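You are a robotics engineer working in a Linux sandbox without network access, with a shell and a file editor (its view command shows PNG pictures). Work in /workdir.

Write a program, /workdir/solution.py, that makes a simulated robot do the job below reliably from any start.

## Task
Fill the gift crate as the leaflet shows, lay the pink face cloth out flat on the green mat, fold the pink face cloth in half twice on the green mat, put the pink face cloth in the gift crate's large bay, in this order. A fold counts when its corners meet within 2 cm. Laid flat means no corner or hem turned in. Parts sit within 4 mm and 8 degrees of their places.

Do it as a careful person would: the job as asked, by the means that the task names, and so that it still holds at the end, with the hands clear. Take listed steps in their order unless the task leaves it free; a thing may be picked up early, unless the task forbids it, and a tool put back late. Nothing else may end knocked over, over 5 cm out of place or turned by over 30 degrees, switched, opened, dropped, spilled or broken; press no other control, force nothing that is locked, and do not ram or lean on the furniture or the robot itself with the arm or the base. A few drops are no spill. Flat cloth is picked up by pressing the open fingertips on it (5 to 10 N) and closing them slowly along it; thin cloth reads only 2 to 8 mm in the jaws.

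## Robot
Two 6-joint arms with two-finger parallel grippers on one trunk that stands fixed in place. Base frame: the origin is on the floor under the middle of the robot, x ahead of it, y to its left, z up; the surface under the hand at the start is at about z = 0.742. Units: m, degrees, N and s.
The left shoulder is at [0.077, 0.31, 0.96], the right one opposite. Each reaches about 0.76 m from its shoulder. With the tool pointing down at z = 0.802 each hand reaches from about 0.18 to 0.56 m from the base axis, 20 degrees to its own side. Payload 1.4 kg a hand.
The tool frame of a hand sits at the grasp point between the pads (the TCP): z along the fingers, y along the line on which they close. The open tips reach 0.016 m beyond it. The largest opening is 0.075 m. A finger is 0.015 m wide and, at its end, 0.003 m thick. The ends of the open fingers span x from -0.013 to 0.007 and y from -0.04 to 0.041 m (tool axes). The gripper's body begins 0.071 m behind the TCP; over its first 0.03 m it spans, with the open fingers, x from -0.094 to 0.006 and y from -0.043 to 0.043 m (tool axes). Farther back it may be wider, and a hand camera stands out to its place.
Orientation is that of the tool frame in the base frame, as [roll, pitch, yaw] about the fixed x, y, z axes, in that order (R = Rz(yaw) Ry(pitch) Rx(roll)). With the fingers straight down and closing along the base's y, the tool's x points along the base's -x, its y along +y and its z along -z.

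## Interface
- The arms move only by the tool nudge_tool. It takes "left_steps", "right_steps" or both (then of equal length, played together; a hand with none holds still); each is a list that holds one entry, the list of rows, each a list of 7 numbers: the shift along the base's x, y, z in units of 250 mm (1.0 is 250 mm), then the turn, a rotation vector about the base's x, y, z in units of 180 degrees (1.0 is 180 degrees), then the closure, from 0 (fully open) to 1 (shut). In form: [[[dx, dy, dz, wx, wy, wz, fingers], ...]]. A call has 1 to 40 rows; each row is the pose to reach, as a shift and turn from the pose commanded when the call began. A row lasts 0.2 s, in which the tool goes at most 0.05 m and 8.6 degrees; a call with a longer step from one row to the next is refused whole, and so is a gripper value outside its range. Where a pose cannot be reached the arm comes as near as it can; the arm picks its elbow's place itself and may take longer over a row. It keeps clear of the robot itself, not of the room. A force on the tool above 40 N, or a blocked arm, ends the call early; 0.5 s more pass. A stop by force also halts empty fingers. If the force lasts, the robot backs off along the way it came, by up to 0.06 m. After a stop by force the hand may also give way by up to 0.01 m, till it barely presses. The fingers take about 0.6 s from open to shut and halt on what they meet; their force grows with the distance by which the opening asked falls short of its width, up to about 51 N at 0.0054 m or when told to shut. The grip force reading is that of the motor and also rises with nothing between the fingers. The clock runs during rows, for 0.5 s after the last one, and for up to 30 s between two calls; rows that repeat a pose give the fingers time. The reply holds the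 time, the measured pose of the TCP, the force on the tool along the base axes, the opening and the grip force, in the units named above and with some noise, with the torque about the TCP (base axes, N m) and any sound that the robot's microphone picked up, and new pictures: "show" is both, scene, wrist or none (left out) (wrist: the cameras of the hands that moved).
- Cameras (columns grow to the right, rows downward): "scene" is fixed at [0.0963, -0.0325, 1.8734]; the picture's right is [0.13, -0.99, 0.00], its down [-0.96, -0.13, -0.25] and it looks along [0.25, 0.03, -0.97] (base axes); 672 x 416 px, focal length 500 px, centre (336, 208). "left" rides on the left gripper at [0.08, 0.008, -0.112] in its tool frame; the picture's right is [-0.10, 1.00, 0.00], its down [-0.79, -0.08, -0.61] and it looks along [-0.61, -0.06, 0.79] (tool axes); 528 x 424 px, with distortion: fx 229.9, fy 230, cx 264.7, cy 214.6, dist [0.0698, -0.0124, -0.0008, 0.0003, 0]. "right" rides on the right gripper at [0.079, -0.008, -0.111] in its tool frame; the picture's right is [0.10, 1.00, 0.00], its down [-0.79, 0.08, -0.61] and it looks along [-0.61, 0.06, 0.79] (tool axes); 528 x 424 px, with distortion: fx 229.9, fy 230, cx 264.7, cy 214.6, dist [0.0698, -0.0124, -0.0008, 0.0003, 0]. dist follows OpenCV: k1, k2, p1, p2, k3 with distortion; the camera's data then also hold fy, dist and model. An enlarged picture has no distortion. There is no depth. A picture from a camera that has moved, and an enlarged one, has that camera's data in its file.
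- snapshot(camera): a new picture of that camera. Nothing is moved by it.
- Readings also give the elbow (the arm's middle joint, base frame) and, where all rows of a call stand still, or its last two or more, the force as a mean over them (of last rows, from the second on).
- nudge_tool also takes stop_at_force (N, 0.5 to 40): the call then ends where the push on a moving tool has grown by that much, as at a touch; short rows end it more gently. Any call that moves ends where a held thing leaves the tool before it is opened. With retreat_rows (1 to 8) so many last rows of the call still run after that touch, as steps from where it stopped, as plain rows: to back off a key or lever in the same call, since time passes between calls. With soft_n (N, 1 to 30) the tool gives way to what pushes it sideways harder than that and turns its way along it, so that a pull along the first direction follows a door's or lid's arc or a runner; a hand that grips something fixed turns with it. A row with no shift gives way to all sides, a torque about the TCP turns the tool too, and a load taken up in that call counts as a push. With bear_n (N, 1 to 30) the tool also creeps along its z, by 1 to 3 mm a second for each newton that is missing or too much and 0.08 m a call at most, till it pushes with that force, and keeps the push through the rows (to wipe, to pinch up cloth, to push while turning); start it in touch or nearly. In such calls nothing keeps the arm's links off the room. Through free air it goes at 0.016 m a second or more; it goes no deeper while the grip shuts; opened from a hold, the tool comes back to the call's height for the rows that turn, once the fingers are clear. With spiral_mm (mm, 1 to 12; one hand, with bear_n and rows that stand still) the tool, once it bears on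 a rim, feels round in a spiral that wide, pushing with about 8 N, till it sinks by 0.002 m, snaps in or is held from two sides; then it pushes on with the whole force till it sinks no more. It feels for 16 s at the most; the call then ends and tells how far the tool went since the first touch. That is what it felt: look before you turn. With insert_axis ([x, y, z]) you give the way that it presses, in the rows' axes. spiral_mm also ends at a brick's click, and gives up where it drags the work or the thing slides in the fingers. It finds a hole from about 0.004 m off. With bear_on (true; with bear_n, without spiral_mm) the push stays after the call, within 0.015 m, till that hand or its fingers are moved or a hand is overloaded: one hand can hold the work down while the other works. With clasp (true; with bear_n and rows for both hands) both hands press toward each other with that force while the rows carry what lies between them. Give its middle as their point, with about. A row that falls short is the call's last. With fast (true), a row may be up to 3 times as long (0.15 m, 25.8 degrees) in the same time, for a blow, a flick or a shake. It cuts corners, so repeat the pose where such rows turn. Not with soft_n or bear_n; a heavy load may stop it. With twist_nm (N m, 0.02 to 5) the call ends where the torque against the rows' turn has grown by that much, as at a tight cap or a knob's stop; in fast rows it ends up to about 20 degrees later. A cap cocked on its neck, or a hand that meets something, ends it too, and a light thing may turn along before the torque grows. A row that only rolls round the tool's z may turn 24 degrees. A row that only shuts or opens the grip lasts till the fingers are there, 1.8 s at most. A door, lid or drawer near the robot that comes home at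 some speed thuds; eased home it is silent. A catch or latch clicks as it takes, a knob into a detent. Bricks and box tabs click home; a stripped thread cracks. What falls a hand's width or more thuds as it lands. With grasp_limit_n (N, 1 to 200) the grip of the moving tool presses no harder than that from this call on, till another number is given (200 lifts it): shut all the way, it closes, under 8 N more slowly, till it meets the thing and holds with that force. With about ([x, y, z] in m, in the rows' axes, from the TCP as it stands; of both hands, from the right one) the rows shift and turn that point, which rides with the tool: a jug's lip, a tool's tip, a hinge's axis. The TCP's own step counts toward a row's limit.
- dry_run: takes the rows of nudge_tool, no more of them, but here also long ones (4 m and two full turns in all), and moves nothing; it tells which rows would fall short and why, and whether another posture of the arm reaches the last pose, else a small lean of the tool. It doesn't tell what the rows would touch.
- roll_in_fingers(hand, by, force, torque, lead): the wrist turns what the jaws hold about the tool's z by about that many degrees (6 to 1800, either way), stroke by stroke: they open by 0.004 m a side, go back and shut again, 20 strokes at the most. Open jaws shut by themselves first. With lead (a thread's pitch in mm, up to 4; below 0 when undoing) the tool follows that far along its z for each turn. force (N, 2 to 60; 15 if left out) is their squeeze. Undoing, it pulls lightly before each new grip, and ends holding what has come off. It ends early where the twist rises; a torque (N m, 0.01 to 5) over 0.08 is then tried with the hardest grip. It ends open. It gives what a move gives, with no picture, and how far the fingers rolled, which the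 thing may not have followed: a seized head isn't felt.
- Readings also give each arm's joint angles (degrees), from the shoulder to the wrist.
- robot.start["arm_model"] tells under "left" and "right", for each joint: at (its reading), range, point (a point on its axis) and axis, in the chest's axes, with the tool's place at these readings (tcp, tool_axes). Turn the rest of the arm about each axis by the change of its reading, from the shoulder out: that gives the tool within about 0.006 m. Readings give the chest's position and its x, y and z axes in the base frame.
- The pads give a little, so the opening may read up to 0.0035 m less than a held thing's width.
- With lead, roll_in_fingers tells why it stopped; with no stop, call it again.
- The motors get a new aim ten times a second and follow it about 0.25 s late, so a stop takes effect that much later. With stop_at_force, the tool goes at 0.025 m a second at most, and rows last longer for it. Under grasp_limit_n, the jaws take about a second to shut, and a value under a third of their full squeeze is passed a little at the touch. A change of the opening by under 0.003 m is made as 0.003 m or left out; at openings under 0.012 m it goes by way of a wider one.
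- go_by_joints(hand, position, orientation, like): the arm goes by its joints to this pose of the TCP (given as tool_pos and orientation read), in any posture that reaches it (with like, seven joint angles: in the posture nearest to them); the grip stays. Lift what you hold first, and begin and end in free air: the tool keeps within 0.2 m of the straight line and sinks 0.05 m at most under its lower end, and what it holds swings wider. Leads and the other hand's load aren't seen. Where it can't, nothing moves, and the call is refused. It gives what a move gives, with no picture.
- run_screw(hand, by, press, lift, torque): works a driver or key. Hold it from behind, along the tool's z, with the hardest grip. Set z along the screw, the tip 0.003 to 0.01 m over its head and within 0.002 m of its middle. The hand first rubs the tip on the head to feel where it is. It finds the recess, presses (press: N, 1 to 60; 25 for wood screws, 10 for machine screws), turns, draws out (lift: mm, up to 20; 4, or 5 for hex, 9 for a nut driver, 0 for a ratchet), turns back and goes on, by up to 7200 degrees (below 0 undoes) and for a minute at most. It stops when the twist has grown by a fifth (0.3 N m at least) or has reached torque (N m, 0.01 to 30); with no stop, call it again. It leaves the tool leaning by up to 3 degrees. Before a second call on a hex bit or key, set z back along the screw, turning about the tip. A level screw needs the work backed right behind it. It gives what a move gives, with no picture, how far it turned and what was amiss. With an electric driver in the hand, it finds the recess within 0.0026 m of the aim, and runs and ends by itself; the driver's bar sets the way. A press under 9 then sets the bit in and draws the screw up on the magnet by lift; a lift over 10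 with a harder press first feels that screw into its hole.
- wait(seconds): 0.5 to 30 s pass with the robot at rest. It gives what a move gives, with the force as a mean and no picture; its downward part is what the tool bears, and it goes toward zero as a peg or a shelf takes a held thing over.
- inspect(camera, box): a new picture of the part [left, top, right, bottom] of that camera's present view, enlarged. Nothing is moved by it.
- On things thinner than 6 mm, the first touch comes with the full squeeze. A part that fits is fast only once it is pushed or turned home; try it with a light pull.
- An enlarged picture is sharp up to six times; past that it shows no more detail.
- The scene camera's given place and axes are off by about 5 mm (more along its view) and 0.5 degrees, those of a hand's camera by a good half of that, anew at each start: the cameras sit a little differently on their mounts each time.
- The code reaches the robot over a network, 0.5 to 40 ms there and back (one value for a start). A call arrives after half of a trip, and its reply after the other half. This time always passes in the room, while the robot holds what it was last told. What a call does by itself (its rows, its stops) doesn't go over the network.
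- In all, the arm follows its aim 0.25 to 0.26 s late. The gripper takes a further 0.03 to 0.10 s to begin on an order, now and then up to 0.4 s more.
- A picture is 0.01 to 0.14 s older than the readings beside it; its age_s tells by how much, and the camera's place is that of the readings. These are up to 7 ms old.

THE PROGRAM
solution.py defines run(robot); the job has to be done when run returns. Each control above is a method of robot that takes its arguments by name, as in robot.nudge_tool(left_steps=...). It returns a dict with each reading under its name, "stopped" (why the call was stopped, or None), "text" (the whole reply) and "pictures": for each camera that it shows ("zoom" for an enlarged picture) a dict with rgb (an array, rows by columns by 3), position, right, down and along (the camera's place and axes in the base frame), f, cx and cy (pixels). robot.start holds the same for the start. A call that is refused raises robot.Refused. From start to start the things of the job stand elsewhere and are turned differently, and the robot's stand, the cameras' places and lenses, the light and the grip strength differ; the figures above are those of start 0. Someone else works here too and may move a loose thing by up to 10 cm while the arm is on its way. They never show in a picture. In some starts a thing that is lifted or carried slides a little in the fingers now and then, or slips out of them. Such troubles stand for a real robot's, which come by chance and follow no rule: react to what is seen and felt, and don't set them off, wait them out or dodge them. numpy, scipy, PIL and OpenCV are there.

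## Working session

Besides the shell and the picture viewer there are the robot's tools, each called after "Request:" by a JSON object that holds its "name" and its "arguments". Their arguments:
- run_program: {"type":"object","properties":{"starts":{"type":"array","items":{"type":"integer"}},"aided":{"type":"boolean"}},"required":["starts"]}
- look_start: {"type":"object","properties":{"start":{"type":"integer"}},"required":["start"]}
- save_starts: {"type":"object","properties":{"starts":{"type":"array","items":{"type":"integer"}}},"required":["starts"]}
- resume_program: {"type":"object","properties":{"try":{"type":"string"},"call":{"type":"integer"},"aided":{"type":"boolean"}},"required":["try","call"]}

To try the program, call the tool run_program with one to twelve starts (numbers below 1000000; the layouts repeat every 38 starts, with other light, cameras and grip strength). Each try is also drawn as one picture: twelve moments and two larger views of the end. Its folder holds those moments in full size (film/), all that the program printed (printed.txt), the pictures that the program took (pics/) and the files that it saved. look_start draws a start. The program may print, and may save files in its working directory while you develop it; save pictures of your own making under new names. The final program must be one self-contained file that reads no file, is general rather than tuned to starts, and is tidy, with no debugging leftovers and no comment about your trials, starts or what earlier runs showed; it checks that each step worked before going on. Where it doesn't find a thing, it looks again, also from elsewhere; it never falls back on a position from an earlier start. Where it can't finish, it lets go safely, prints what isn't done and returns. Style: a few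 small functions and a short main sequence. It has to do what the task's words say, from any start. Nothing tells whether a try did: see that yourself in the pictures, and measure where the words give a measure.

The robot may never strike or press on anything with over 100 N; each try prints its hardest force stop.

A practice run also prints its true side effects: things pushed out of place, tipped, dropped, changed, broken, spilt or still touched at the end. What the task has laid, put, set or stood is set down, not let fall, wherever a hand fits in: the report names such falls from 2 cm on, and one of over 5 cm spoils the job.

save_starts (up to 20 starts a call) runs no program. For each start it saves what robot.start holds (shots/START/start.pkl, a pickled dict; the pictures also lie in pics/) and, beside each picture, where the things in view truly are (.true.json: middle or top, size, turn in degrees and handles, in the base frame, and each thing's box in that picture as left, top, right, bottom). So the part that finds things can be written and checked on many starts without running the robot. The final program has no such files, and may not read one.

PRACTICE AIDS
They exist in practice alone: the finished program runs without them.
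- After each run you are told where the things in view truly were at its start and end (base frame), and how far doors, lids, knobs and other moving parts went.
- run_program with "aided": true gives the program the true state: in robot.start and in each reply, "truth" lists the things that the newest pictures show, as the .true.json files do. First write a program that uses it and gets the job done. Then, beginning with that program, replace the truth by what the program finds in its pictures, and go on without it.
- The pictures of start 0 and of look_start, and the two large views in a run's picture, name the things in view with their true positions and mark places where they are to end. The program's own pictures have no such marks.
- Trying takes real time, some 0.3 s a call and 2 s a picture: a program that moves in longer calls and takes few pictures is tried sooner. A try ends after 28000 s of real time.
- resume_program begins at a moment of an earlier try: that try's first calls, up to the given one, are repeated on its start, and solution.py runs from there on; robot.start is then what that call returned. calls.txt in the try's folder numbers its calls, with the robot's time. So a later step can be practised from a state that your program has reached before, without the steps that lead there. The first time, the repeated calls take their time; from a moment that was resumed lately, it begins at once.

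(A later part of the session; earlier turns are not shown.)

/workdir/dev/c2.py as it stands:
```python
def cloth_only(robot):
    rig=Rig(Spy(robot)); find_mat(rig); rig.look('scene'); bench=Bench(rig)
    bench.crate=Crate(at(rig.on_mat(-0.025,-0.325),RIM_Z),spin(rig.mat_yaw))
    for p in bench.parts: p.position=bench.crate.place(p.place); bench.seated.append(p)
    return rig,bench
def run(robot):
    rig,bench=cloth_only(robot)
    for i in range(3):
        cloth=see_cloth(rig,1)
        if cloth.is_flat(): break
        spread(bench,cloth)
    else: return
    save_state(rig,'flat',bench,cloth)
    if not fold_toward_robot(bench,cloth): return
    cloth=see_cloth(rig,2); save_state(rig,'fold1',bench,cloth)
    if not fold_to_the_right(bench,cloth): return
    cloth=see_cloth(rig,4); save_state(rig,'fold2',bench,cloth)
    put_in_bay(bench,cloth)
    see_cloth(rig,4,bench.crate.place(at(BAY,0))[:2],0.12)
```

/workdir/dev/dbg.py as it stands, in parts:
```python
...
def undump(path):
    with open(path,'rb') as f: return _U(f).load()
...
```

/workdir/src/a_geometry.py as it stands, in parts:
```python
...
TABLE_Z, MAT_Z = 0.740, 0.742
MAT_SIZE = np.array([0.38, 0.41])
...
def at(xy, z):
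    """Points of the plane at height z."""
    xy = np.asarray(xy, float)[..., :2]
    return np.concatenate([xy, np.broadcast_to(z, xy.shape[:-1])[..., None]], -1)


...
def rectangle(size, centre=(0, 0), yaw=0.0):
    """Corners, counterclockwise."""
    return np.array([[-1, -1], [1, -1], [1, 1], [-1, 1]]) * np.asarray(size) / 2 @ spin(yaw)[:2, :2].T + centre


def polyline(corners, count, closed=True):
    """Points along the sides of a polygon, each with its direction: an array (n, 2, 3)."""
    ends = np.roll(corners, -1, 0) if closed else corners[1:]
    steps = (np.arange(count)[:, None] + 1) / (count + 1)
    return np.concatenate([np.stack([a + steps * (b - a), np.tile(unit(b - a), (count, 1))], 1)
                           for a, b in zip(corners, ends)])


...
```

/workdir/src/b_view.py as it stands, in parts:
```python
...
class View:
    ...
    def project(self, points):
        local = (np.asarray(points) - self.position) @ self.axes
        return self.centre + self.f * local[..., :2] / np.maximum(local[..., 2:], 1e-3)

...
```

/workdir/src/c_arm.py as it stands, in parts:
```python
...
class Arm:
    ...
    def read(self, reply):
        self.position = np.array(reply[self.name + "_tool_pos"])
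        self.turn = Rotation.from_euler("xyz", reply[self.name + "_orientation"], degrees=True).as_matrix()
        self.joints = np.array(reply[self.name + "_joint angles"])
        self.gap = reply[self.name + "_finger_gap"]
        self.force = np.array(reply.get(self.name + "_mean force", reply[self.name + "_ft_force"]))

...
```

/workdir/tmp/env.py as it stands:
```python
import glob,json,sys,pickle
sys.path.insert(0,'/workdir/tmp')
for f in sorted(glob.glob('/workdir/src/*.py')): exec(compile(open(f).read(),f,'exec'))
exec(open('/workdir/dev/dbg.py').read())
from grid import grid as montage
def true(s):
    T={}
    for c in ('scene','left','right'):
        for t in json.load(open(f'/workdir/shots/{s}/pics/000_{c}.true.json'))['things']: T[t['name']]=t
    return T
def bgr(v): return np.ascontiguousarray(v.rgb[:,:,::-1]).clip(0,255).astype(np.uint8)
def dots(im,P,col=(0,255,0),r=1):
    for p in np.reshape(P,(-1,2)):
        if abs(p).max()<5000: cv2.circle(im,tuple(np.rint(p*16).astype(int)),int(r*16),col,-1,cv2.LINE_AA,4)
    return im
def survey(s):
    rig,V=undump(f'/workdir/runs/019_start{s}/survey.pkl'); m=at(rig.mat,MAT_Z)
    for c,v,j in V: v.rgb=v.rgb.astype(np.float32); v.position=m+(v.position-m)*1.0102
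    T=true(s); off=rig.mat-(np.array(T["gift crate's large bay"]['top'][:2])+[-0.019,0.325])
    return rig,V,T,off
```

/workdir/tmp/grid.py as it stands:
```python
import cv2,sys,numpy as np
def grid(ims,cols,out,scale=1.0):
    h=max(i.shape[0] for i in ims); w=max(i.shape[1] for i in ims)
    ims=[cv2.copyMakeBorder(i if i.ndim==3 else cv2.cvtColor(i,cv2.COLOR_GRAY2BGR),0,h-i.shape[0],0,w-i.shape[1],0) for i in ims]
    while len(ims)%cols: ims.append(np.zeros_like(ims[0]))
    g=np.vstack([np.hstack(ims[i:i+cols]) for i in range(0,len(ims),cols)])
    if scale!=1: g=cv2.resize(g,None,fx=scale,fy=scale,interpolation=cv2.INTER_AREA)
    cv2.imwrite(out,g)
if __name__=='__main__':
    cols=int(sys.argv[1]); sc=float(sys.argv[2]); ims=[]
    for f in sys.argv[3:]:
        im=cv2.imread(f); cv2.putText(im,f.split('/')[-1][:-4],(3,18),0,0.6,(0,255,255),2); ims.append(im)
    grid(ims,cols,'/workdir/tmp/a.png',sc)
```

Request:
{"name": "run_program", "arguments": {"starts": [5,8,1,33,23], "aided": true}}

```text
start 5: the program ran to its end; ended at 288 s after 146 calls; force stops 0; side effects: none; picture: runs/028_start5/film.png
truly, at the start (base frame, m): soap dish middle [0.307, 0.153, 0.753], turned -20.0 degrees; round soap middle [0.422, 0.217, 0.752], turned 49.0 degrees; bath oil vial middle [0.338, 0.242, 0.776], turned 86.0 degrees; salt jar middle [0.566, 0.221, 0.773], turned 124.0 degrees; pink face cloth middle [0.436, -0.08, 0.763], its own corners [[0.425, -0.007, 0.746], [0.382, -0.103, 0.745], [0.491, -0.207, 0.745], [0.482, 0.011, 0.747]], 34% lying open; green mat top [0.433, -0.075, 0.742], turned 90.0 degrees; gift crate's large bay top [0.452, -0.4, 0.745], turned 90.0 degrees; green cap middle [0.311, 0.309, 0.753], turned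 -90.0 degrees; yellow cap middle [0.353, 0.309, 0.753], turned -90.0 degrees; pink cap middle [0.394, 0.309, 0.753], turned -90.0 degrees; pink cap middle [0.311, 0.35, 0.753], turned -90.0 degrees; yellow cap middle [0.353, 0.35, 0.753], turned -90.0 degrees; green cap middle [0.394, 0.35, 0.753], turned -90.0 degrees; cap tray middle [0.353, 0.35, 0.744], turned -90.0 degrees; yellow cap middle [0.311, 0.392, 0.753], turned -90.0 degrees; green cap middle [0.353, 0.392, 0.753], turned -90.0 degrees
truly, at the end (base frame, m): soap dish middle [0.307, 0.153, 0.753], turned -20.0 degrees; round soap middle [0.422, 0.217, 0.752], turned 49.0 degrees; bath oil vial middle [0.338, 0.242, 0.776], turned 86.0 degrees; salt jar middle [0.566, 0.221, 0.773], turned 124.0 degrees; pink face cloth middle [0.447, -0.395, 0.762], its own corners [[0.389, -0.449, 0.777], [0.403, -0.463, 0.748], [0.378, -0.435, 0.758], [0.384, -0.46, 0.749]], 25% lying open; green mat top [0.433, -0.075, 0.742], turned 90.0 degrees; gift crate's large bay top [0.452, -0.4, 0.745], turned 90.0 degrees; lavender soap middle [0.368, -0.595, 0.752], turned -86.0 degrees; yellow cap middle [0.311, 0.392, 0.753], turned -90.0 degrees; green cap middle [0.353, 0.392, 0.753], turned -90.0 degrees; gift crate middle [0.408, -0.4, 0.756], turned -90.0 degrees; pink cap middle [0.311, 0.35, 0.753], turned -90.0 degrees; brown soap box left front ear middle [0.322, -0.709, 0.741], turned to 0.0 degrees (shut 90.0, open 0.0); pink cap middle [0.394, 0.392, 0.753], turned -90.0 degrees; yellow cap middle [0.353, 0.35, 0.753], turned -90.0 degrees; lip balm display middle [0.463, 0.55, 0.782], turned -90.0 degrees
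truly, parts that move: brown soap box left front ear turns from 90 (shut) to 0 (open) degrees: 0 at the start, 0 to 0 on the way, 0 at the end; brown soap box left side turns from 90 (shut) to 0 (open) degrees: 0 at the start, 0 to 0 on the way, 0 at the end; brown soap box inner wall turns from 90 (shut) to 0 (open) degrees: 0 at the start, 0 to 0 on the way, 0 at the end; brown soap box front wall turns from 90 (shut) to 0 (open) degrees: -0 at the start, -0 to -0 on the way, -0 at the end; brown soap box left back ear turns from 90 (shut) to 0 (open) degrees: 0 at the start, 0 to 0 on the way, 0 at the end; brown soap box wall top turns from 90 (shut) to 0 (open) degrees: 0 at the start, 0 to 0 on the way, 0 at the end

start 8: the program ran to its end; ended at 193 s after 98 calls; force stops 0; side effects: none; picture: runs/028_start8/film.png
truly, at the start (base frame, m): soap dish middle [0.407, 0.204, 0.753], turned 116.0 degrees; round soap middle [0.756, 0.125, 0.752], turned -179.0 degrees; bath oil vial middle [0.496, 0.268, 0.776], turned -126.0 degrees; salt jar middle [0.567, 0.231, 0.773], turned 65.0 degrees; pink face cloth middle [0.471, -0.034, 0.761], its own corners [[0.468, 0.029, 0.748], [0.404, -0.033, 0.745], [0.483, -0.179, 0.745], [0.564, 0.024, 0.749]], 38% lying open; green mat top [0.483, -0.025, 0.742], turned 90.0 degrees; gift crate's large bay top [0.502, -0.35, 0.745], turned 90.0 degrees; yellow cap middle [0.362, 0.441, 0.753], turned -90.0 degrees; pink cap middle [0.362, 0.4, 0.753], turned -90.0 degrees; green cap middle [0.362, 0.359, 0.753], turned -90.0 degrees; green cap middle [0.403, 0.441, 0.753], turned -90.0 degrees; yellow cap middle [0.403, 0.4, 0.753], turned -90.0 degrees; yellow cap middle [0.403, 0.359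, 0.753], turned -90.0 degrees; cap tray middle [0.403, 0.4, 0.744], turned -90.0 degrees; pink cap middle [0.444, 0.441, 0.753], turned -90.0 degrees; green cap middle [0.444, 0.4, 0.753], turned -90.0 degrees
truly, at the end (base frame, m): soap dish middle [0.448, 0.203, 0.753], turned 117.0 degrees; round soap middle [0.756, 0.125, 0.752], turned -179.0 degrees; bath oil vial middle [0.496, 0.268, 0.776], turned -126.0 degrees; salt jar middle [0.567, 0.231, 0.773], turned 65.0 degrees; pink face cloth middle [0.335, 0.11, 0.758], its own corners [[0.322, 0.176, 0.745], [0.243, 0.065, 0.687], [0.34, 0.133, 0.744], [0.395, 0.162, 0.749]], 26% lying open; green mat top [0.483, -0.025, 0.742], turned 90.0 degrees; gift crate's large bay top [0.502, -0.35, 0.745], turned 90.0 degrees; yellow cap middle [0.403, 0.359, 0.753], turned -90.0 degrees; pink cap middle [0.444, 0.359, 0.753], turned -90.0 degrees; green cap middle [0.362, 0.359, 0.753], turned -90.0 degrees; yellow cap middle [0.403, 0.4, 0.753], turned -90.0 degrees; green cap middle [0.444, 0.4, 0.753], turned -90.0 degrees; pink cap middle [0.362, 0.4, 0.753], turned -90.0 degrees; cap tray middle [0.403, 0.4, 0.744], turned -90.0 degrees; green cap middle [0.403, 0.441, 0.753], turned -90.0 degrees; pink cap middle [0.444, 0.441, 0.753], turned -90.0 degrees
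truly, parts that move: brown soap box left front ear turns from 90 (shut) to 0 (open) degrees: 0 at the start, 0 to 0 on the way, 0 at the end; brown soap box inner wall turns from 90 (shut) to 0 (open) degrees: 0 at the start, 0 to 0 on the way, 0 at the end; brown soap box wall top turns from 90 (shut) to 0 (open) degrees: 0 at the start, 0 to 0 on the way, 0 at the end; brown soap box left side turns from 90 (shut) to 0 (open) degrees: 0 at the start, 0 to 0 on the way, 0 at the end; brown soap box front wall turns from 90 (shut) to 0 (open) degrees: -0 at the start, -0 to -0 on the way, -0 at the end; brown soap box left back ear turns from 90 (shut) to 0 (open) degrees: 0 at the start, 0 to 0 on the way, 0 at the end; brown soap box left lid wing turns from 90 (shut) to 0 (open) degrees: 0 at the start, 0 to 0 on the way, 0 at the end

start 1: the program ran to its end; ended at 287 s after 149 calls; force stops 0; side effects: none; picture: runs/028_start1/film.png
truly, at the start (base frame, m): soap dish middle [0.284, 0.406, 0.751], turned 164.0 degrees; round soap middle [0.631, 0.337, 0.752], turned 53.0 degrees; bath oil vial middle [0.45, 0.37, 0.776], turned 106.0 degrees; salt jar middle [0.522, 0.416, 0.773], turned -43.0 degrees; pink face cloth middle [0.4, 0.176, 0.764], its own corners [[0.397, 0.252, 0.748], [0.355, 0.16, 0.745], [0.445, 0.049, 0.745], [0.462, 0.257, 0.747]], 32% lying open; green mat top [0.383, 0.125, 0.742], turned 90.0 degrees; gift crate's large bay top [0.402, -0.2, 0.745], turned 90.0 degrees; pink cap middle [0.344, 0.509, 0.753], turned -90.0 degrees; yellow cap middle [0.303, 0.509, 0.753], turned -90.0 degrees; green cap middle [0.262, 0.509, 0.753], turned -90.0 degrees; gift crate middle [0.358, -0.2, 0.756],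 turned -90.0 degrees; display sign middle [0.458, 0.55, 0.78], turned -90.0 degrees; green cap middle [0.344, 0.55, 0.753], turned -90.0 degrees; yellow cap middle [0.303, 0.55, 0.753], turned -90.0 degrees; cap tray middle [0.303, 0.55, 0.744], turned -90.0 degrees; pink cap middle [0.262, 0.55, 0.753], turned -90.0 degrees
truly, at the end (base frame, m): soap dish middle [0.284, 0.406, 0.751], turned 164.0 degrees; round soap middle [0.631, 0.337, 0.752], turned 53.0 degrees; bath oil vial middle [0.45, 0.37, 0.776], turned 106.0 degrees; salt jar middle [0.522, 0.416, 0.773], turned -43.0 degrees; pink face cloth middle [0.391, -0.207, 0.759], its own corners [[0.33, -0.241, 0.771], [0.326, -0.277, 0.748], [0.341, -0.279, 0.757], [0.327, -0.261, 0.758]], 28% lying open; green mat top [0.383, 0.125, 0.742], turned 90.0 degrees; gift crate's large bay top [0.402, -0.2, 0.745], turned 90.0 degrees; pink cap middle [0.262, 0.55, 0.753], turned -90.0 degrees; green cap middle [0.262, 0.509, 0.753], turned -90.0 degrees; yellow cap middle [0.262, 0.591, 0.753], turned -90.0 degrees; yellow cap middle [0.303, 0.55, 0.753], turned -90.0 degrees; yellow cap middle [0.303, 0.509, 0.753], turned -90.0 degrees; green cap middle [0.303, 0.591, 0.753], turned -90.0 degrees; brown soap box left front ear middle [0.271, -0.509, 0.741], turned to 0.0 degrees (shut 90.0, open 0.0); cap tray middle [0.303, 0.55, 0.744], turned -90.0 degrees; green cap middle [0.344, 0.55, 0.753], turned -90.0 degrees
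truly, parts that move: brown soap box inner wall turns from 90 (shut) to 0 (open) degrees: 0 at the start, 0 to 0 on the way, 0 at the end; brown soap box left side turns from 90 (shut) to 0 (open) degrees: 0 at the start, 0 to 0 on the way, 0 at the end; brown soap box left back ear turns from 90 (shut) to 0 (open) degrees: 0 at the start, 0 to 0 on the way, 0 at the end; brown soap box right side turns from 90 (shut) to 0 (open) degrees: 0 at the start, 0 to 0 on the way, 0 at the end; brown soap box back wall turns from 90 (shut) to 0 (open) degrees: -0 at the start, -0 to -0 on the way, -0 at the end; brown soap box left lid wing turns from 90 (shut) to 0 (open) degrees: 0 at the start, 0 to 0 on the way, 0 at the end; brown soap box lid turns from 90 (shut) to 0 (open) degrees: 0 at the start, 0 to 0 on the way, 0 at the end; brown soap box left front ear turns from 90 (shut) to 0 (open) degrees: 0 at the start, 0 to 0 on the way, 0 at the end

start 33: the program ran to its end; ended at 194 s after 104 calls; force stops 0; side effects: none; picture: runs/028_start33/film.png
truly, at the start (base frame, m): soap dish middle [0.242, -0.017, 0.751], turned 75.0 degrees; round soap middle [0.348, -0.019, 0.752], turned -78.0 degrees; bath oil vial middle [0.686, -0.092, 0.776], turned 169.0 degrees; salt jar middle [0.489, 0.018, 0.773], turned 175.0 degrees; pink face cloth middle [0.404, -0.218, 0.763], its own corners [[0.381, -0.143, 0.751], [0.354, -0.247, 0.745], [0.472, -0.34, 0.745], [0.444, -0.123, 0.747]], 34% lying open; green mat top [0.383, -0.275, 0.742], turned 90.0 degrees; gift crate's large bay top [0.402, -0.6, 0.745], turned 90.0 degrees; lip balm display middle [0.413, 0.35, 0.782], turned -90.0 degrees; mint lip balm middle [0.322, 0.504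, 0.776], turned -40.0 degrees; rose lip balm middle [0.368, 0.504, 0.776], turned -40.0 degrees; green cap middle [0.303, 0.191, 0.753], turned -90.0 degrees; pink cap middle [0.344, 0.191, 0.753], turned -90.0 degrees; yellow cap middle [0.262, 0.191, 0.753], turned -90.0 degrees; honey lip balm middle [0.414, 0.504, 0.776], turned 10.0 degrees; honey lip balm middle [0.322, 0.55, 0.776], turned -90.0 degrees; yellow cap middle [0.303, 0.15, 0.753], turned -90.0 degrees
truly, at the end (base frame, m): soap dish middle [0.237, -0.016, 0.752], turned 70.0 degrees; round soap middle [0.348, -0.019, 0.752], turned -78.0 degrees; bath oil vial middle [0.686, -0.092, 0.776], turned 169.0 degrees; salt jar middle [0.489, 0.018, 0.773], turned 175.0 degrees; pink face cloth middle [0.291, -0.187, 0.75], its own corners [[0.219, -0.068, 0.749], [0.262, -0.326, 0.745], [0.239, -0.322, 0.755], [0.291, -0.09, 0.756]], 49% lying open; green mat top [0.383, -0.275, 0.742], turned 90.0 degrees; gift crate's large bay top [0.402, -0.6, 0.745], turned 90.0 degrees; honey lip balm middle [0.322, 0.55, 0.776], turned -90.0 degrees; mint lip balm middle [0.322, 0.504, 0.776], turned -40.0 degrees; green cap middle [0.262, 0.109, 0.753], turned -90.0 degrees; yellow cap middle [0.303, 0.109, 0.753], turned -90.0 degrees; rose lip balm middle [0.368, 0.504, 0.776], turned -40.0 degrees; honey lip balm middle [0.368, 0.596, 0.776], turned -40.0 degrees; pink cap middle [0.344, 0.109, 0.753], turned -90.0 degrees; filling block middle [0.368, 0.55, 0.75], turned -90.0 degrees; rose lip balm middle [0.414, 0.55, 0.776], turned 10.0 degrees

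start 23: the program ran to its end; ended at 278 s after 139 calls; force stops 0; side effects: none; picture: runs/028_start23/film.png
truly, at the start (base frame, m): soap dish middle [0.228, 0.139, 0.751], turned -101.0 degrees; round soap middle [0.514, 0.202, 0.752], turned 40.0 degrees; bath oil vial middle [0.424, 0.142, 0.776], turned 58.0 degrees; salt jar middle [0.566, 0.107, 0.773], turned 82.0 degrees; pink face cloth middle [0.359, -0.088, 0.761], its own corners [[0.335, -0.013, 0.751], [0.302, -0.114, 0.745], [0.419, -0.215, 0.745], [0.399, 0.002, 0.749]], 36% lying open; green mat top [0.333, -0.125, 0.742], turned 90.0 degrees; gift crate's large bay top [0.352, -0.45, 0.745], turned 90.0 degrees; pink cap middle [0.294, 0.341, 0.753], turned -90.0 degrees; green cap middle [0.253, 0.341, 0.753], turned -90.0 degrees; lip balm display middle [0.363, 0.5, 0.782], turned -90.0 degrees; yellow cap middle [0.212, 0.341, 0.753], turned -90.0 degrees; green cap middle [0.294, 0.3, 0.753], turned -90.0 degrees; yellow cap middle [0.253, 0.3, 0.753], turned -90.0 degrees; display sign middle [0.408, 0.3, 0.78], turned -90.0 degrees; pink cap middle [0.212, 0.3, 0.753], turned -90.0 degrees; cap tray middle [0.253, 0.3, 0.744], turned -90.0 degrees
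truly, at the end (base frame, m): soap dish middle [0.228, 0.139, 0.751], turned -101.0 degrees; round soap middle [0.514, 0.202, 0.752], turned 40.0 degrees; bath oil vial middle [0.424, 0.142, 0.776], turned 58.0 degrees; salt jar middle [0.566, 0.107, 0.773], turned 82.0 degrees; pink face cloth middle [0.347, -0.452, 0.759], its own corners [[0.291, -0.5, 0.77], [0.283, -0.516, 0.748], [0.286, -0.514, 0.753], [0.285, -0.516, 0.759]], 27% lying open; green mat top [0.333, -0.125, 0.742], turned 90.0 degrees; gift crate's large bay top [0.352, -0.45, 0.745], turned 90.0 degrees; mint lip balm middle [0.272, 0.654, 0.776], turned -40.0 degrees; gift crate middle [0.308, -0.45, 0.756], turned -90.0 degrees; lavender soap middle [0.268, -0.645, 0.752], turned -86.0 degrees; rose lip balm middle [0.318, 0.654, 0.776], turned -40.0 degrees; honey lip balm middle [0.272, 0.7, 0.776], turned -90.0 degrees; lip balm display middle [0.363, 0.5, 0.782], turned -90.0 degrees; honey lip balm middle [0.364, 0.654, 0.776], turned 10.0 degrees; charcoal soap middle [0.378, -0.65, 0.752], turned -95.0 degrees; filling block middle [0.318, 0.7, 0.75], turned -90.0 degrees
truly, parts that move: brown soap box left side turns from 90 (shut) to 0 (open) degrees: 0 at the start, 0 to 0 on the way, 0 at the end; brown soap box left front ear turns from 90 (shut) to 0 (open) degrees: 0 at the start, 0 to 0 on the way, 0 at the end; brown soap box left back ear turns from 90 (shut) to 0 (open) degrees: 0 at the start, 0 to 0 on the way, 0 at the end; brown soap box front wall turns from 90 (shut) to 0 (open) degrees: -0 at the start, -0 to -0 on the way, -0 at the end; brown soap box wall top turns from 90 (shut) to 0 (open) degrees: 0 at the start, 0 to 0 on the way, 0 at the end; brown soap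 box inner wall turns from 90 (shut) to 0 (open) degrees: 0 at the start, 0 to 0 on the way, 0 at the end
```

```bash
cd /workdir
for s in 5 1 23; do echo "== $s"; tmp/L $s 'CLOTH|shut|TEXT' 20 190 | sed 's/area //;s/sides//;s/diag//'; done; for s in 8 33; do echo "== $s"; tmp/L $s 'CLOTH|shut|draw|TEXT|grips' 11 230; done; python3 tmp/grid.py 5 0.9 runs/028_start{5,1,23}/c*.png
```

```text
== 5
 22    36 CLOTH 0.333 flat False  [60.1, 175.9, 121.3, 214.0]  [215.2, 207.3] mid [28.0, -15.8] | open 0.34 top 0.802 d [105.2, 210.6, 59.8, 150.7, 151.6, 218.2]
 shut  l [474.5, -28.5, 746.3] f[-1.8  1.   8.5] gap5.8 r [492.9, -178.9, 747.2] f[-1.8 -0.2  8.7] gap3.4
 58   122 CLOTH 1.062 flat True  [260.8, 258.0, 263.3, 263.8]  [369.1, 370.4] mid [-35.1, 24.8] | open 1.0 top 0.752 d [265.0, 372.3, 260.4, 260.1, 368.4, 262.0]
 shut  l [509.2, 41.6, 745.3] f[2.1 0.5 8.3] gap4.0 r [486.5, -167.2, 747.5] f[3.9 0.  8.6] gap3.7
 91   186 CLOTH 0.548 flat False  [132.7, 263.3, 133.8, 264.2]  [287.5, 303.2] mid [-143.8, 36.8] | open 0.51 top 0.761 d [263.9, 263.0, 4.5, 10.2, 261.6, 260.5]
 shut  r [291.7, 63.3, 751.0] f[1.5 4.3 8.7] gap7.6
119   238 CLOTH 0.248 flat False  [126.7, 110.5, 128.5, 126.3]  [175.5, 172.3] mid [-156.3, -34.3] | open 0.27 top 0.778 d [2.2, 12.1, 17.5, 10.4, 18.8, 20.1]
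 shut  r [267.4, -126.4, 753.0] f[-0.3 -3.  11. ] gap12.9
146   288 CLOTH 0.379 flat False  [126.0, 172.6, 133.0, 174.3]  [206.9, 225.5] mid [22.7, -334.1] | open 0.25 top 0.782 d [19.8, 17.8, 12.1, 37.5, 19.2, 25.7]
== 1
 22    36 CLOTH 0.305 flat False  [60.2, 167.7, 131.6, 214.2]  [207.7, 210.2] mid [40.7, 39.6] | open 0.32 top 0.801 d [101.1, 208.6, 65.2, 142.9, 144.4, 208.7]
 shut  l [453.8, 231.9, 747.0] f[-1.4 -0.1  8.8] gap4.6 r [453.0, 90.5, 746.1] f[-1.8 -0.9  8.4] gap3.0
 58   115 CLOTH 1.064 flat True  [262.0, 259.0, 264.0, 267.0]  [373.4, 370.5] mid [1.7, -45.7] | open 1.0 top 0.75 d [268.0, 372.7, 265.1, 261.0, 372.7, 260.0]
 shut  l [494.5, 192.3, 746.8] f[4.2 1.5 7.4] gap4.2 r [491.2, -18.4, 747.1] f[ 3.8 -0.4  8.5] gap3.8
 91   179 CLOTH 0.547 flat False  [129.0, 262.0, 129.0, 262.0]  [289.3, 294.7] mid [-104.7, -47.4] | open 0.5 top 0.762 d [264.0, 267.0, 7.2, 3.6, 258.0, 261.0]
 shut  l [276.8, 176.4, 749.4] f[-0.4  2.3 15.8] gap7.6
119   231 CLOTH 0.257 flat False  [135.0, 119.0, 130.1, 124.1]  [178.5, 181.1] mid [-108.8, -116.4] | open 0.27 top 0.776 d [13.9, 17.0, 14.6, 6.4, 9.1, 5.0]
 shut  r [273.6, 1.5, 752.7] f[ 0.4 -4.2 10.6] gap11.0
149   287 CLOTH 0.352 flat False  [138.5, 150.0, 134.2, 162.1]  [195.2, 218.4] mid [13.3, -335.6] | open 0.28 top 0.782 d [36.2, 39.6, 20.2, 15.1, 16.0, 22.8]
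== 23
 22    39 CLOTH 0.363 flat False  [89.5, 164.4, 132.8, 228.6]  [218.3, 226.4] mid [50.2, 26.2] | open 0.36 top 0.799 d [106.3, 218.8, 65.7, 154.6, 151.2, 217.9]
 shut  l [407.3, -39.5, 747.2] f[-0.3 -0.5  8.5] gap6.0 r [427.6, -186.9, 746.6] f[-0.   0.4  8.7] gap5.6
 58   118 CLOTH 1.058 flat True  [255.0, 258.1, 265.1, 262.0]  [364.9, 370.5] mid [38.5, 69.1] | open 0.99 top 0.763 d [263.1, 371.3, 265.1, 251.0, 363.5, 260.1]
 shut  l [482.9, 43.4, 741.5] f[4.5 0.1 8. ] gap5.6 r [480.1, -169.0, 746.6] f[ 3.6 -2.2  9.9] gap5.2
 90   186 CLOTH 0.546 flat False  [130.4, 267.0, 130.6, 263.9]  [296.3, 295.2] mid [-48.7, 66.5] | open 0.52 top 0.76 d [262.9, 267.5, 10.0, 5.7, 255.7, 260.2]
 shut  r [306.8, 40.8, 749.3] f[0.4 4.3 9.3] gap9.0
116   241 CLOTH 0.257 flat False  [133.6, 116.3, 126.8, 125.6]  [181.4, 173.7] mid [-64.1, -9.2] | open 0.27 top 0.776 d [4.0, 6.0, 13.5, 7.2, 16.6, 10.4]
 shut  r [267.0, -154.6, 752.6] f[-1.1 -3.2 11.6] gap11.6
139   278 CLOTH 0.386 flat False  [142.1, 164.0, 143.2, 165.0]  [213.8, 221.6] mid [18.8, -342.3] | open 0.27 top 0.776 d [17.9, 14.9, 17.1, 3.6, 2.0, 2.2]
== 8
 22    37 CLOTH area 0.380 flat False sides [141.9, 210.3, 149.9, 116.4] diag [185.1, 236.9] mid [6.0, -26.7] | open 0.38 top 0.797 d [89.1, 208.5, 96.1, 166.0, 169.8, 218.6]
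 22    37 grips [2.65, 2.65, 2.63, 2.56]
 shut  l [457.4, -4.2, 749.9] f[-0.5  0.3  7.8] gap17.2 r [514.9, -149.5, 745.4] f[-1.7 -0.2  8.3] gap4.2
 draw [[6, 6], [6, 6]]  l [319.3, 17.2, 1014.4] f[ 2.4 -4.9  0.8] gap16.6 r [319.6, -158.2, 1013.2] f[1.8 4.  0.9] gap4.2
 draw [[6, 6, 6, 6], [6, 6, 6, 6]]  l [552.7, 21.9, 758.7] f[-4.5 -1.5  2.4] gap16.6 r [546.4, -165.0, 755.8] f[-4.1  3.6  0.6] gap4.2
 58   110 CLOTH area 0.323 flat False sides [167.0, 110.0, 209.1, 122.2] diag [197.8, 240.3] mid [38.1, -280.8] | open 0.26 top 0.802 d [137.9, 43.5, 66.5, 120.6, 179.0, 58.5]
 58   110 grips [0.28, 0.02, -0.03, -0.04]
  TEXT 59 nudge_tool left hand out of reach, approached as far as the arm can: row 18 (row 18: joint 6 at its end (1 is at the shoulder); short by 0.04 m and 2.0 degrees)
 83   169 CLOTH area 0.298 flat False sides [102.0, 155.0, 83.9, 231.0] diag [224.9, 196.1] mid [-147.9, 147.8] | open 0.26 top 0.802 d [137.9, 43.5, 66.5, 120.6, 179.0, 58.5]
 83   169 grips [1.46, 1.39]
 shut  l [426.9, 210.8, 765.7] f[-1.8 -0.   9. ] gap0.0 r [347.5, 71.0, 759.9] f[-0.7 -0.4  8. ] gap10.7
== 33
 29    40 CLOTH area 0.336 flat False sides [83.6, 163.9, 129.0, 219.9] diag [214.3, 218.3] mid [47.7, 45.8] | open 0.34 top 0.798 d [107.4, 217.0, 66.1, 150.2, 153.2, 218.8]
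 29    40 grips [2.64, 2.35, 2.28, 2.18]
 shut  l [444.9, -152.5, 745.7] f[-1.2  0.8  8. ] gap4.3 r [463.8, -298.2, 746.7] f[-0.5 -0.4  9. ] gap3.5
 draw [[4, 5], [6, 6]]  l [260.7, -118.4, 1008.8] f[-0.1 -1.4 -1.4] gap4.3 r [257.9, -304.6, 1009.5] f[2.1 1.7 1.8] gap3.5
 draw [[6, 5, 5, 5], [6, 6, 6, 6]]  l [477.9, -114.4, 756.5] f[-1.2 -0.8  1.3] gap4.3 r [484.1, -302.2, 755.3] f[-3.3  1.   0.4] gap3.5
 65   118 CLOTH area 1.051 flat True sides [261.2, 258.0, 250.7, 267.2] diag [359.3, 373.7] mid [19.6, 66.9] | open 0.98 top 0.762 d [267.2, 375.2, 250.8, 261.2, 357.9, 258.0]
 shut  l [498.9, -103.2, 746.5] f[3. 1. 7.] gap3.1 r [492.9, -308.0, 747.7] f[ 3.4 -2.5  8. ] gap3.5
 draw [[5, 5, 6, 6, 6, 6], [6, 6, 6, 6, 6, 6]]  l [289.4, -79.0, 755.9] f[ 2.8 -2.   7.6] gap3.1 r [280.7, -296.3, 757.8] f[0.3 0.4 2.6] gap3.5
 98   186 CLOTH area 0.521 flat False sides [141.8, 270.3, 110.7, 256.8] diag [293.7, 289.7] mid [-91.6, 83.8] | open 0.49 top 0.777 d [261.6, 254.8, 75.3, 23.3, 237.8, 237.8]
```

View /workdir/tmp/a.png

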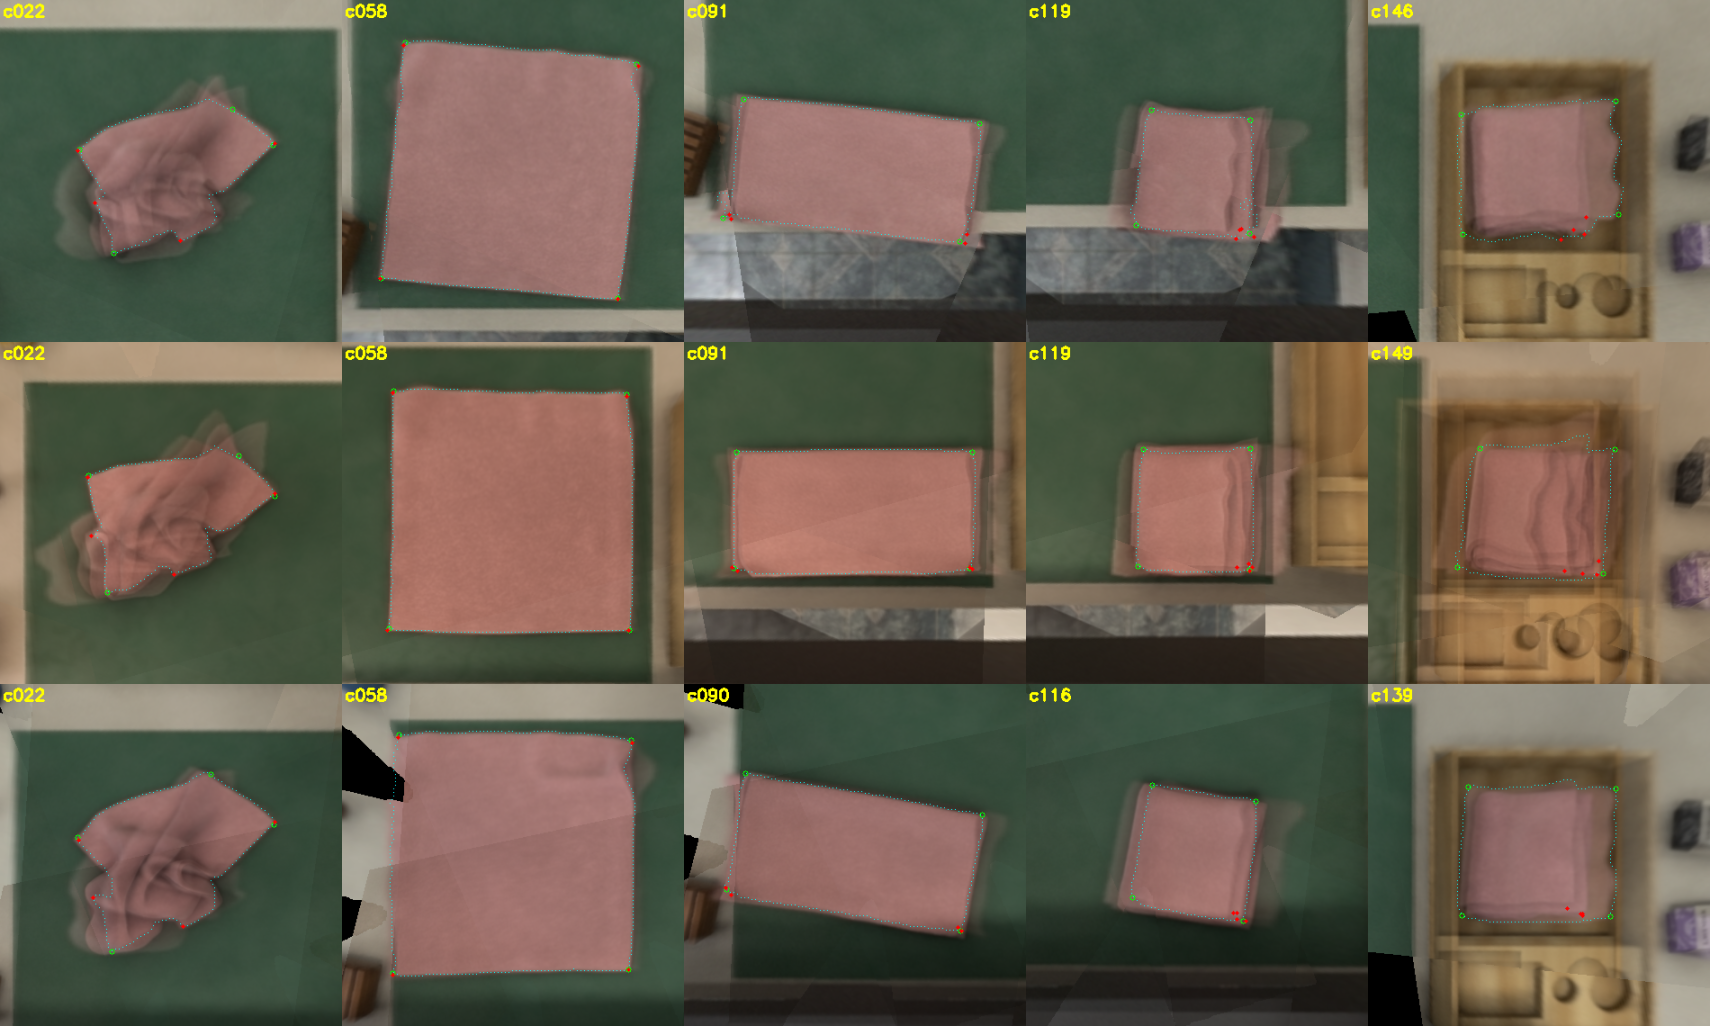

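```bash
cd /workdir && for s in 5 1 23; do echo "== $s"; tmp/L $s 'draw|touch' 20 170 | sed 's/\[\[.*\]\]//'| tail -n +4; done; python3 tmp/grid.py 3 0.9 runs/028_start{5,23,33}/s*fold1.png runs/028_start33/c065.png runs/028_start33/c098.png runs/028_start8/c058.png
```

```text
== 5
 touch stopped in row 2 (right hand): the force on the tool changed by as muc l [520.3, 46.7, 747.3] f[ 0.1 -1.5  0.7] gap39.9 r [496.8, -175.3, 748.7] f[-2.9 -0.6  2.3] 
 draw   l [291.7, 66.8, 756.6] f[0.4 0.4 1.2] gap3.9 r [275.7, -153.4, 758.7] f[-0.9 -0.4  2.5] gap3.6
 touch stopped in row 3 (right hand): the force on the tool changed by as muc r [292.6, 77.5, 751.6] f[-2.5 -3.4  1.7] gap45.1
 draw   r [269.0, -140.5, 768.8] f[-0.7  0.4  1.7] gap6.9
 touch stopped in row 3 (right hand): the force on the tool changed by as muc r [267.5, -154.2, 752.2] f[-0.7 -1.8  1.5] gap55.0
 draw   r [452.8, -122.7, 897.2] f[-4.2 -2.3 -1.2] gap12.3
 draw   r [436.3, -430.0, 765.5] f[-1.4  0.4  4.2] gap12.2
== 1
 touch stopped in row 2 (right hand): the force on the tool changed by as muc l [505.5, 197.6, 748.7] f[-1.7  0.6  1.4] gap39.9 r [500.7, -25.5, 748.3] f[-0.3 -0.6  2.8] 
 draw   l [276.7, 196.9, 757.4] f[0.3 0.1 0.4] gap4.2 r [277.0, -25.3, 757.2] f[0.6 0.4 1.5] gap3.4
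 touch stopped in row 3 (left hand): the force on the tool changed by as much l [275.9, 199.6, 746.7] f[1.9 0.4 2. ] gap45.2
 draw   l [273.2, -4.7, 770.3] f[-0.1  1.5  1.5] gap7.6
 touch stopped in row 3 (right hand): the force on the tool changed by as muc r [272.8, -25.8, 752.5] f[1.9 0.5 0.2] gap55.1
 draw   r [402.3, 4.8, 896.8] f[-4.9 -4.1 -2. ] gap10.6
 draw   r [393.4, -221.7, 763.5] f[-0.3  0.8  3.8] gap10.6
== 23
 touch stopped in row 2 (right hand): the force on the tool changed by as muc l [493.7, 47.9, 743.0] f[-2.5  1.6  1.4] gap39.6 r [488.5, -175.3, 747.9] f[-2.9 -1.   2.1] 
 draw   l [265.7, 48.8, 759.3] f[-0.1 -0.2  1.5] gap5.0 r [269.3, -171.4, 757.5] f[ 0.5 -0.7  1.3] gap4.8
 touch stopped in row 2 (right hand): the force on the tool changed by as muc r [305.5, 56.0, 749.8] f[1.5 5.  2.7] gap44.8
 draw   r [270.7, -163.5, 768.8] f[-0.6  1.1  1.4] gap8.0
 touch stopped in row 3 (right hand): the force on the tool changed by as muc r [265.7, -178.6, 751.1] f[0.5 0.  0.4] gap55.0
 draw   r [359.2, -150.4, 897.2] f[-3.  -1.7 -0.1] gap11.0
 draw   r [346.3, -477.9, 764.5] f[-3.4  1.7  2.8] gap10.8
```

View /workdir/tmp/a.png

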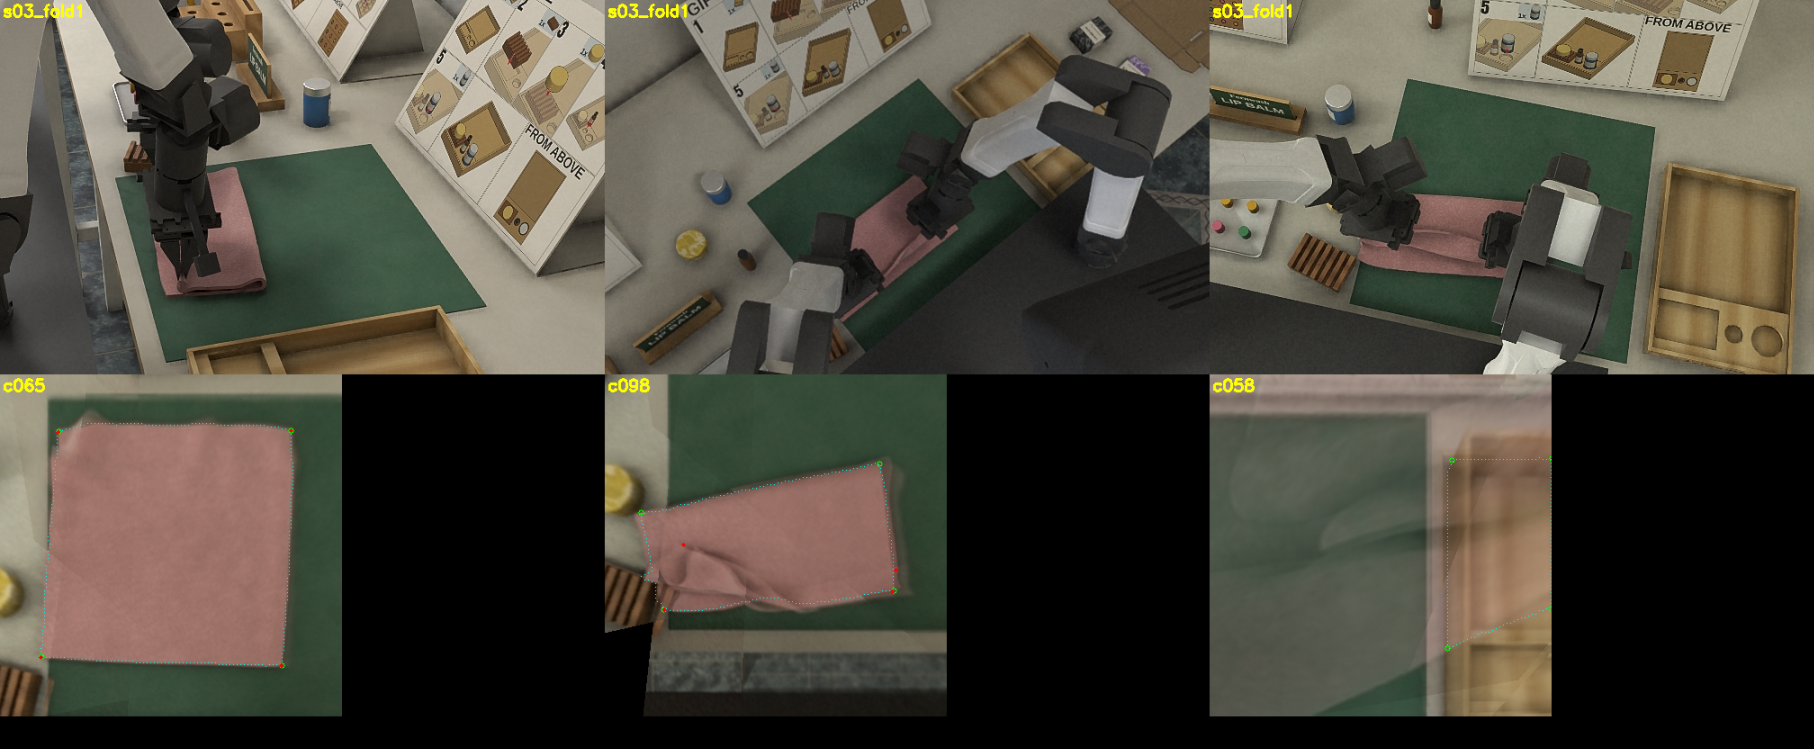

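```bash
cd /workdir && python3 - <<'E'
exec(open('/workdir/tmp/env.py').read())
for s,n in ((5,58),(5,91),(5,119),(1,119),(23,116),(23,139)):
    mat,V,T=undump(f'runs/028_start{s}/c{n:03d}.pkl'); t=T['pink face cloth']; print({k:v for k,v in t.items() if k not in ('name','box')})
mat,V,T=undump('runs/028_start8/c058.pkl'); ims=[]
for v in V:
    ims.append(dots(bgr(v),v.project(polyline(at(rectangle(MAT_SIZE,mat),MAT_Z),30)[:,0])))
ims.append(cv2.imread('runs/028_start8/s02_spread.png'))
montage(ims,3,'tmp/a.png',0.7)
E
```

```text
{'centre': [0.397, -0.05, 0.745], 'corners': [[0.254, -0.167, 0.745], [0.513, -0.191, 0.745], [0.536, 0.07, 0.75], [0.277, 0.097, 0.745]], 'top_z': 0.752, 'own_corners': [[0.277, 0.097, 0.745], [0.254, -0.167, 0.745], [0.513, -0.191, 0.745], [0.536, 0.07, 0.75]], 'lies_open': 1.0}
{'centre': [0.287, -0.038, 0.748], 'corners': [[0.207, -0.161, 0.754], [0.335, -0.179, 0.745], [0.366, 0.089, 0.756], [0.235, 0.098, 0.759]], 'top_z': 0.761, 'own_corners': [[0.239, 0.1, 0.745], [0.217, -0.163, 0.743], [0.207, -0.161, 0.754], [0.235, 0.098, 0.759]], 'lies_open': 0.51}
{'centre': [0.278, -0.106, 0.755], 'corners': [[0.208, -0.174, 0.751], [0.336, -0.176, 0.775], [0.351, -0.057, 0.753], [0.226, -0.031, 0.756]], 'top_z': 0.778, 'own_corners': [[0.217, -0.159, 0.764], [0.216, -0.157, 0.742], [0.206, -0.154, 0.746], [0.208, -0.174, 0.751]], 'lies_open': 0.27}
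{'centre': [0.275, 0.012, 0.754], 'corners': [[0.214, 0.08, 0.763], [0.208, -0.051, 0.757], [0.344, -0.054, 0.756], [0.343, 0.075, 0.754]], 'top_z': 0.776, 'own_corners': [[0.212, -0.037, 0.766], [0.217, -0.05, 0.745], [0.212, -0.054, 0.752], [0.208, -0.051, 0.757]], 'lies_open': 0.27}
{'centre': [0.27, -0.13, 0.755], 'corners': [[0.194, -0.19, 0.758], [0.325, -0.204, 0.77], [0.346, -0.082, 0.763], [0.215, -0.059, 0.762]], 'top_z': 0.776, 'own_corners': [[0.203, -0.18, 0.765], [0.203, -0.176, 0.745], [0.197, -0.18, 0.75], [0.194, -0.19, 0.758]], 'lies_open': 0.27}
{'centre': [0.347, -0.452, 0.759], 'corners': [[0.283, -0.516, 0.748], [0.409, -0.522, 0.758], [0.415, -0.394, 0.763], [0.288, -0.384, 0.764]], 'top_z': 0.776, 'own_corners': [[0.291, -0.5, 0.77], [0.283, -0.516, 0.748], [0.286, -0.514, 0.753], [0.285, -0.516, 0.759]], 'lies_open': 0.27}
```

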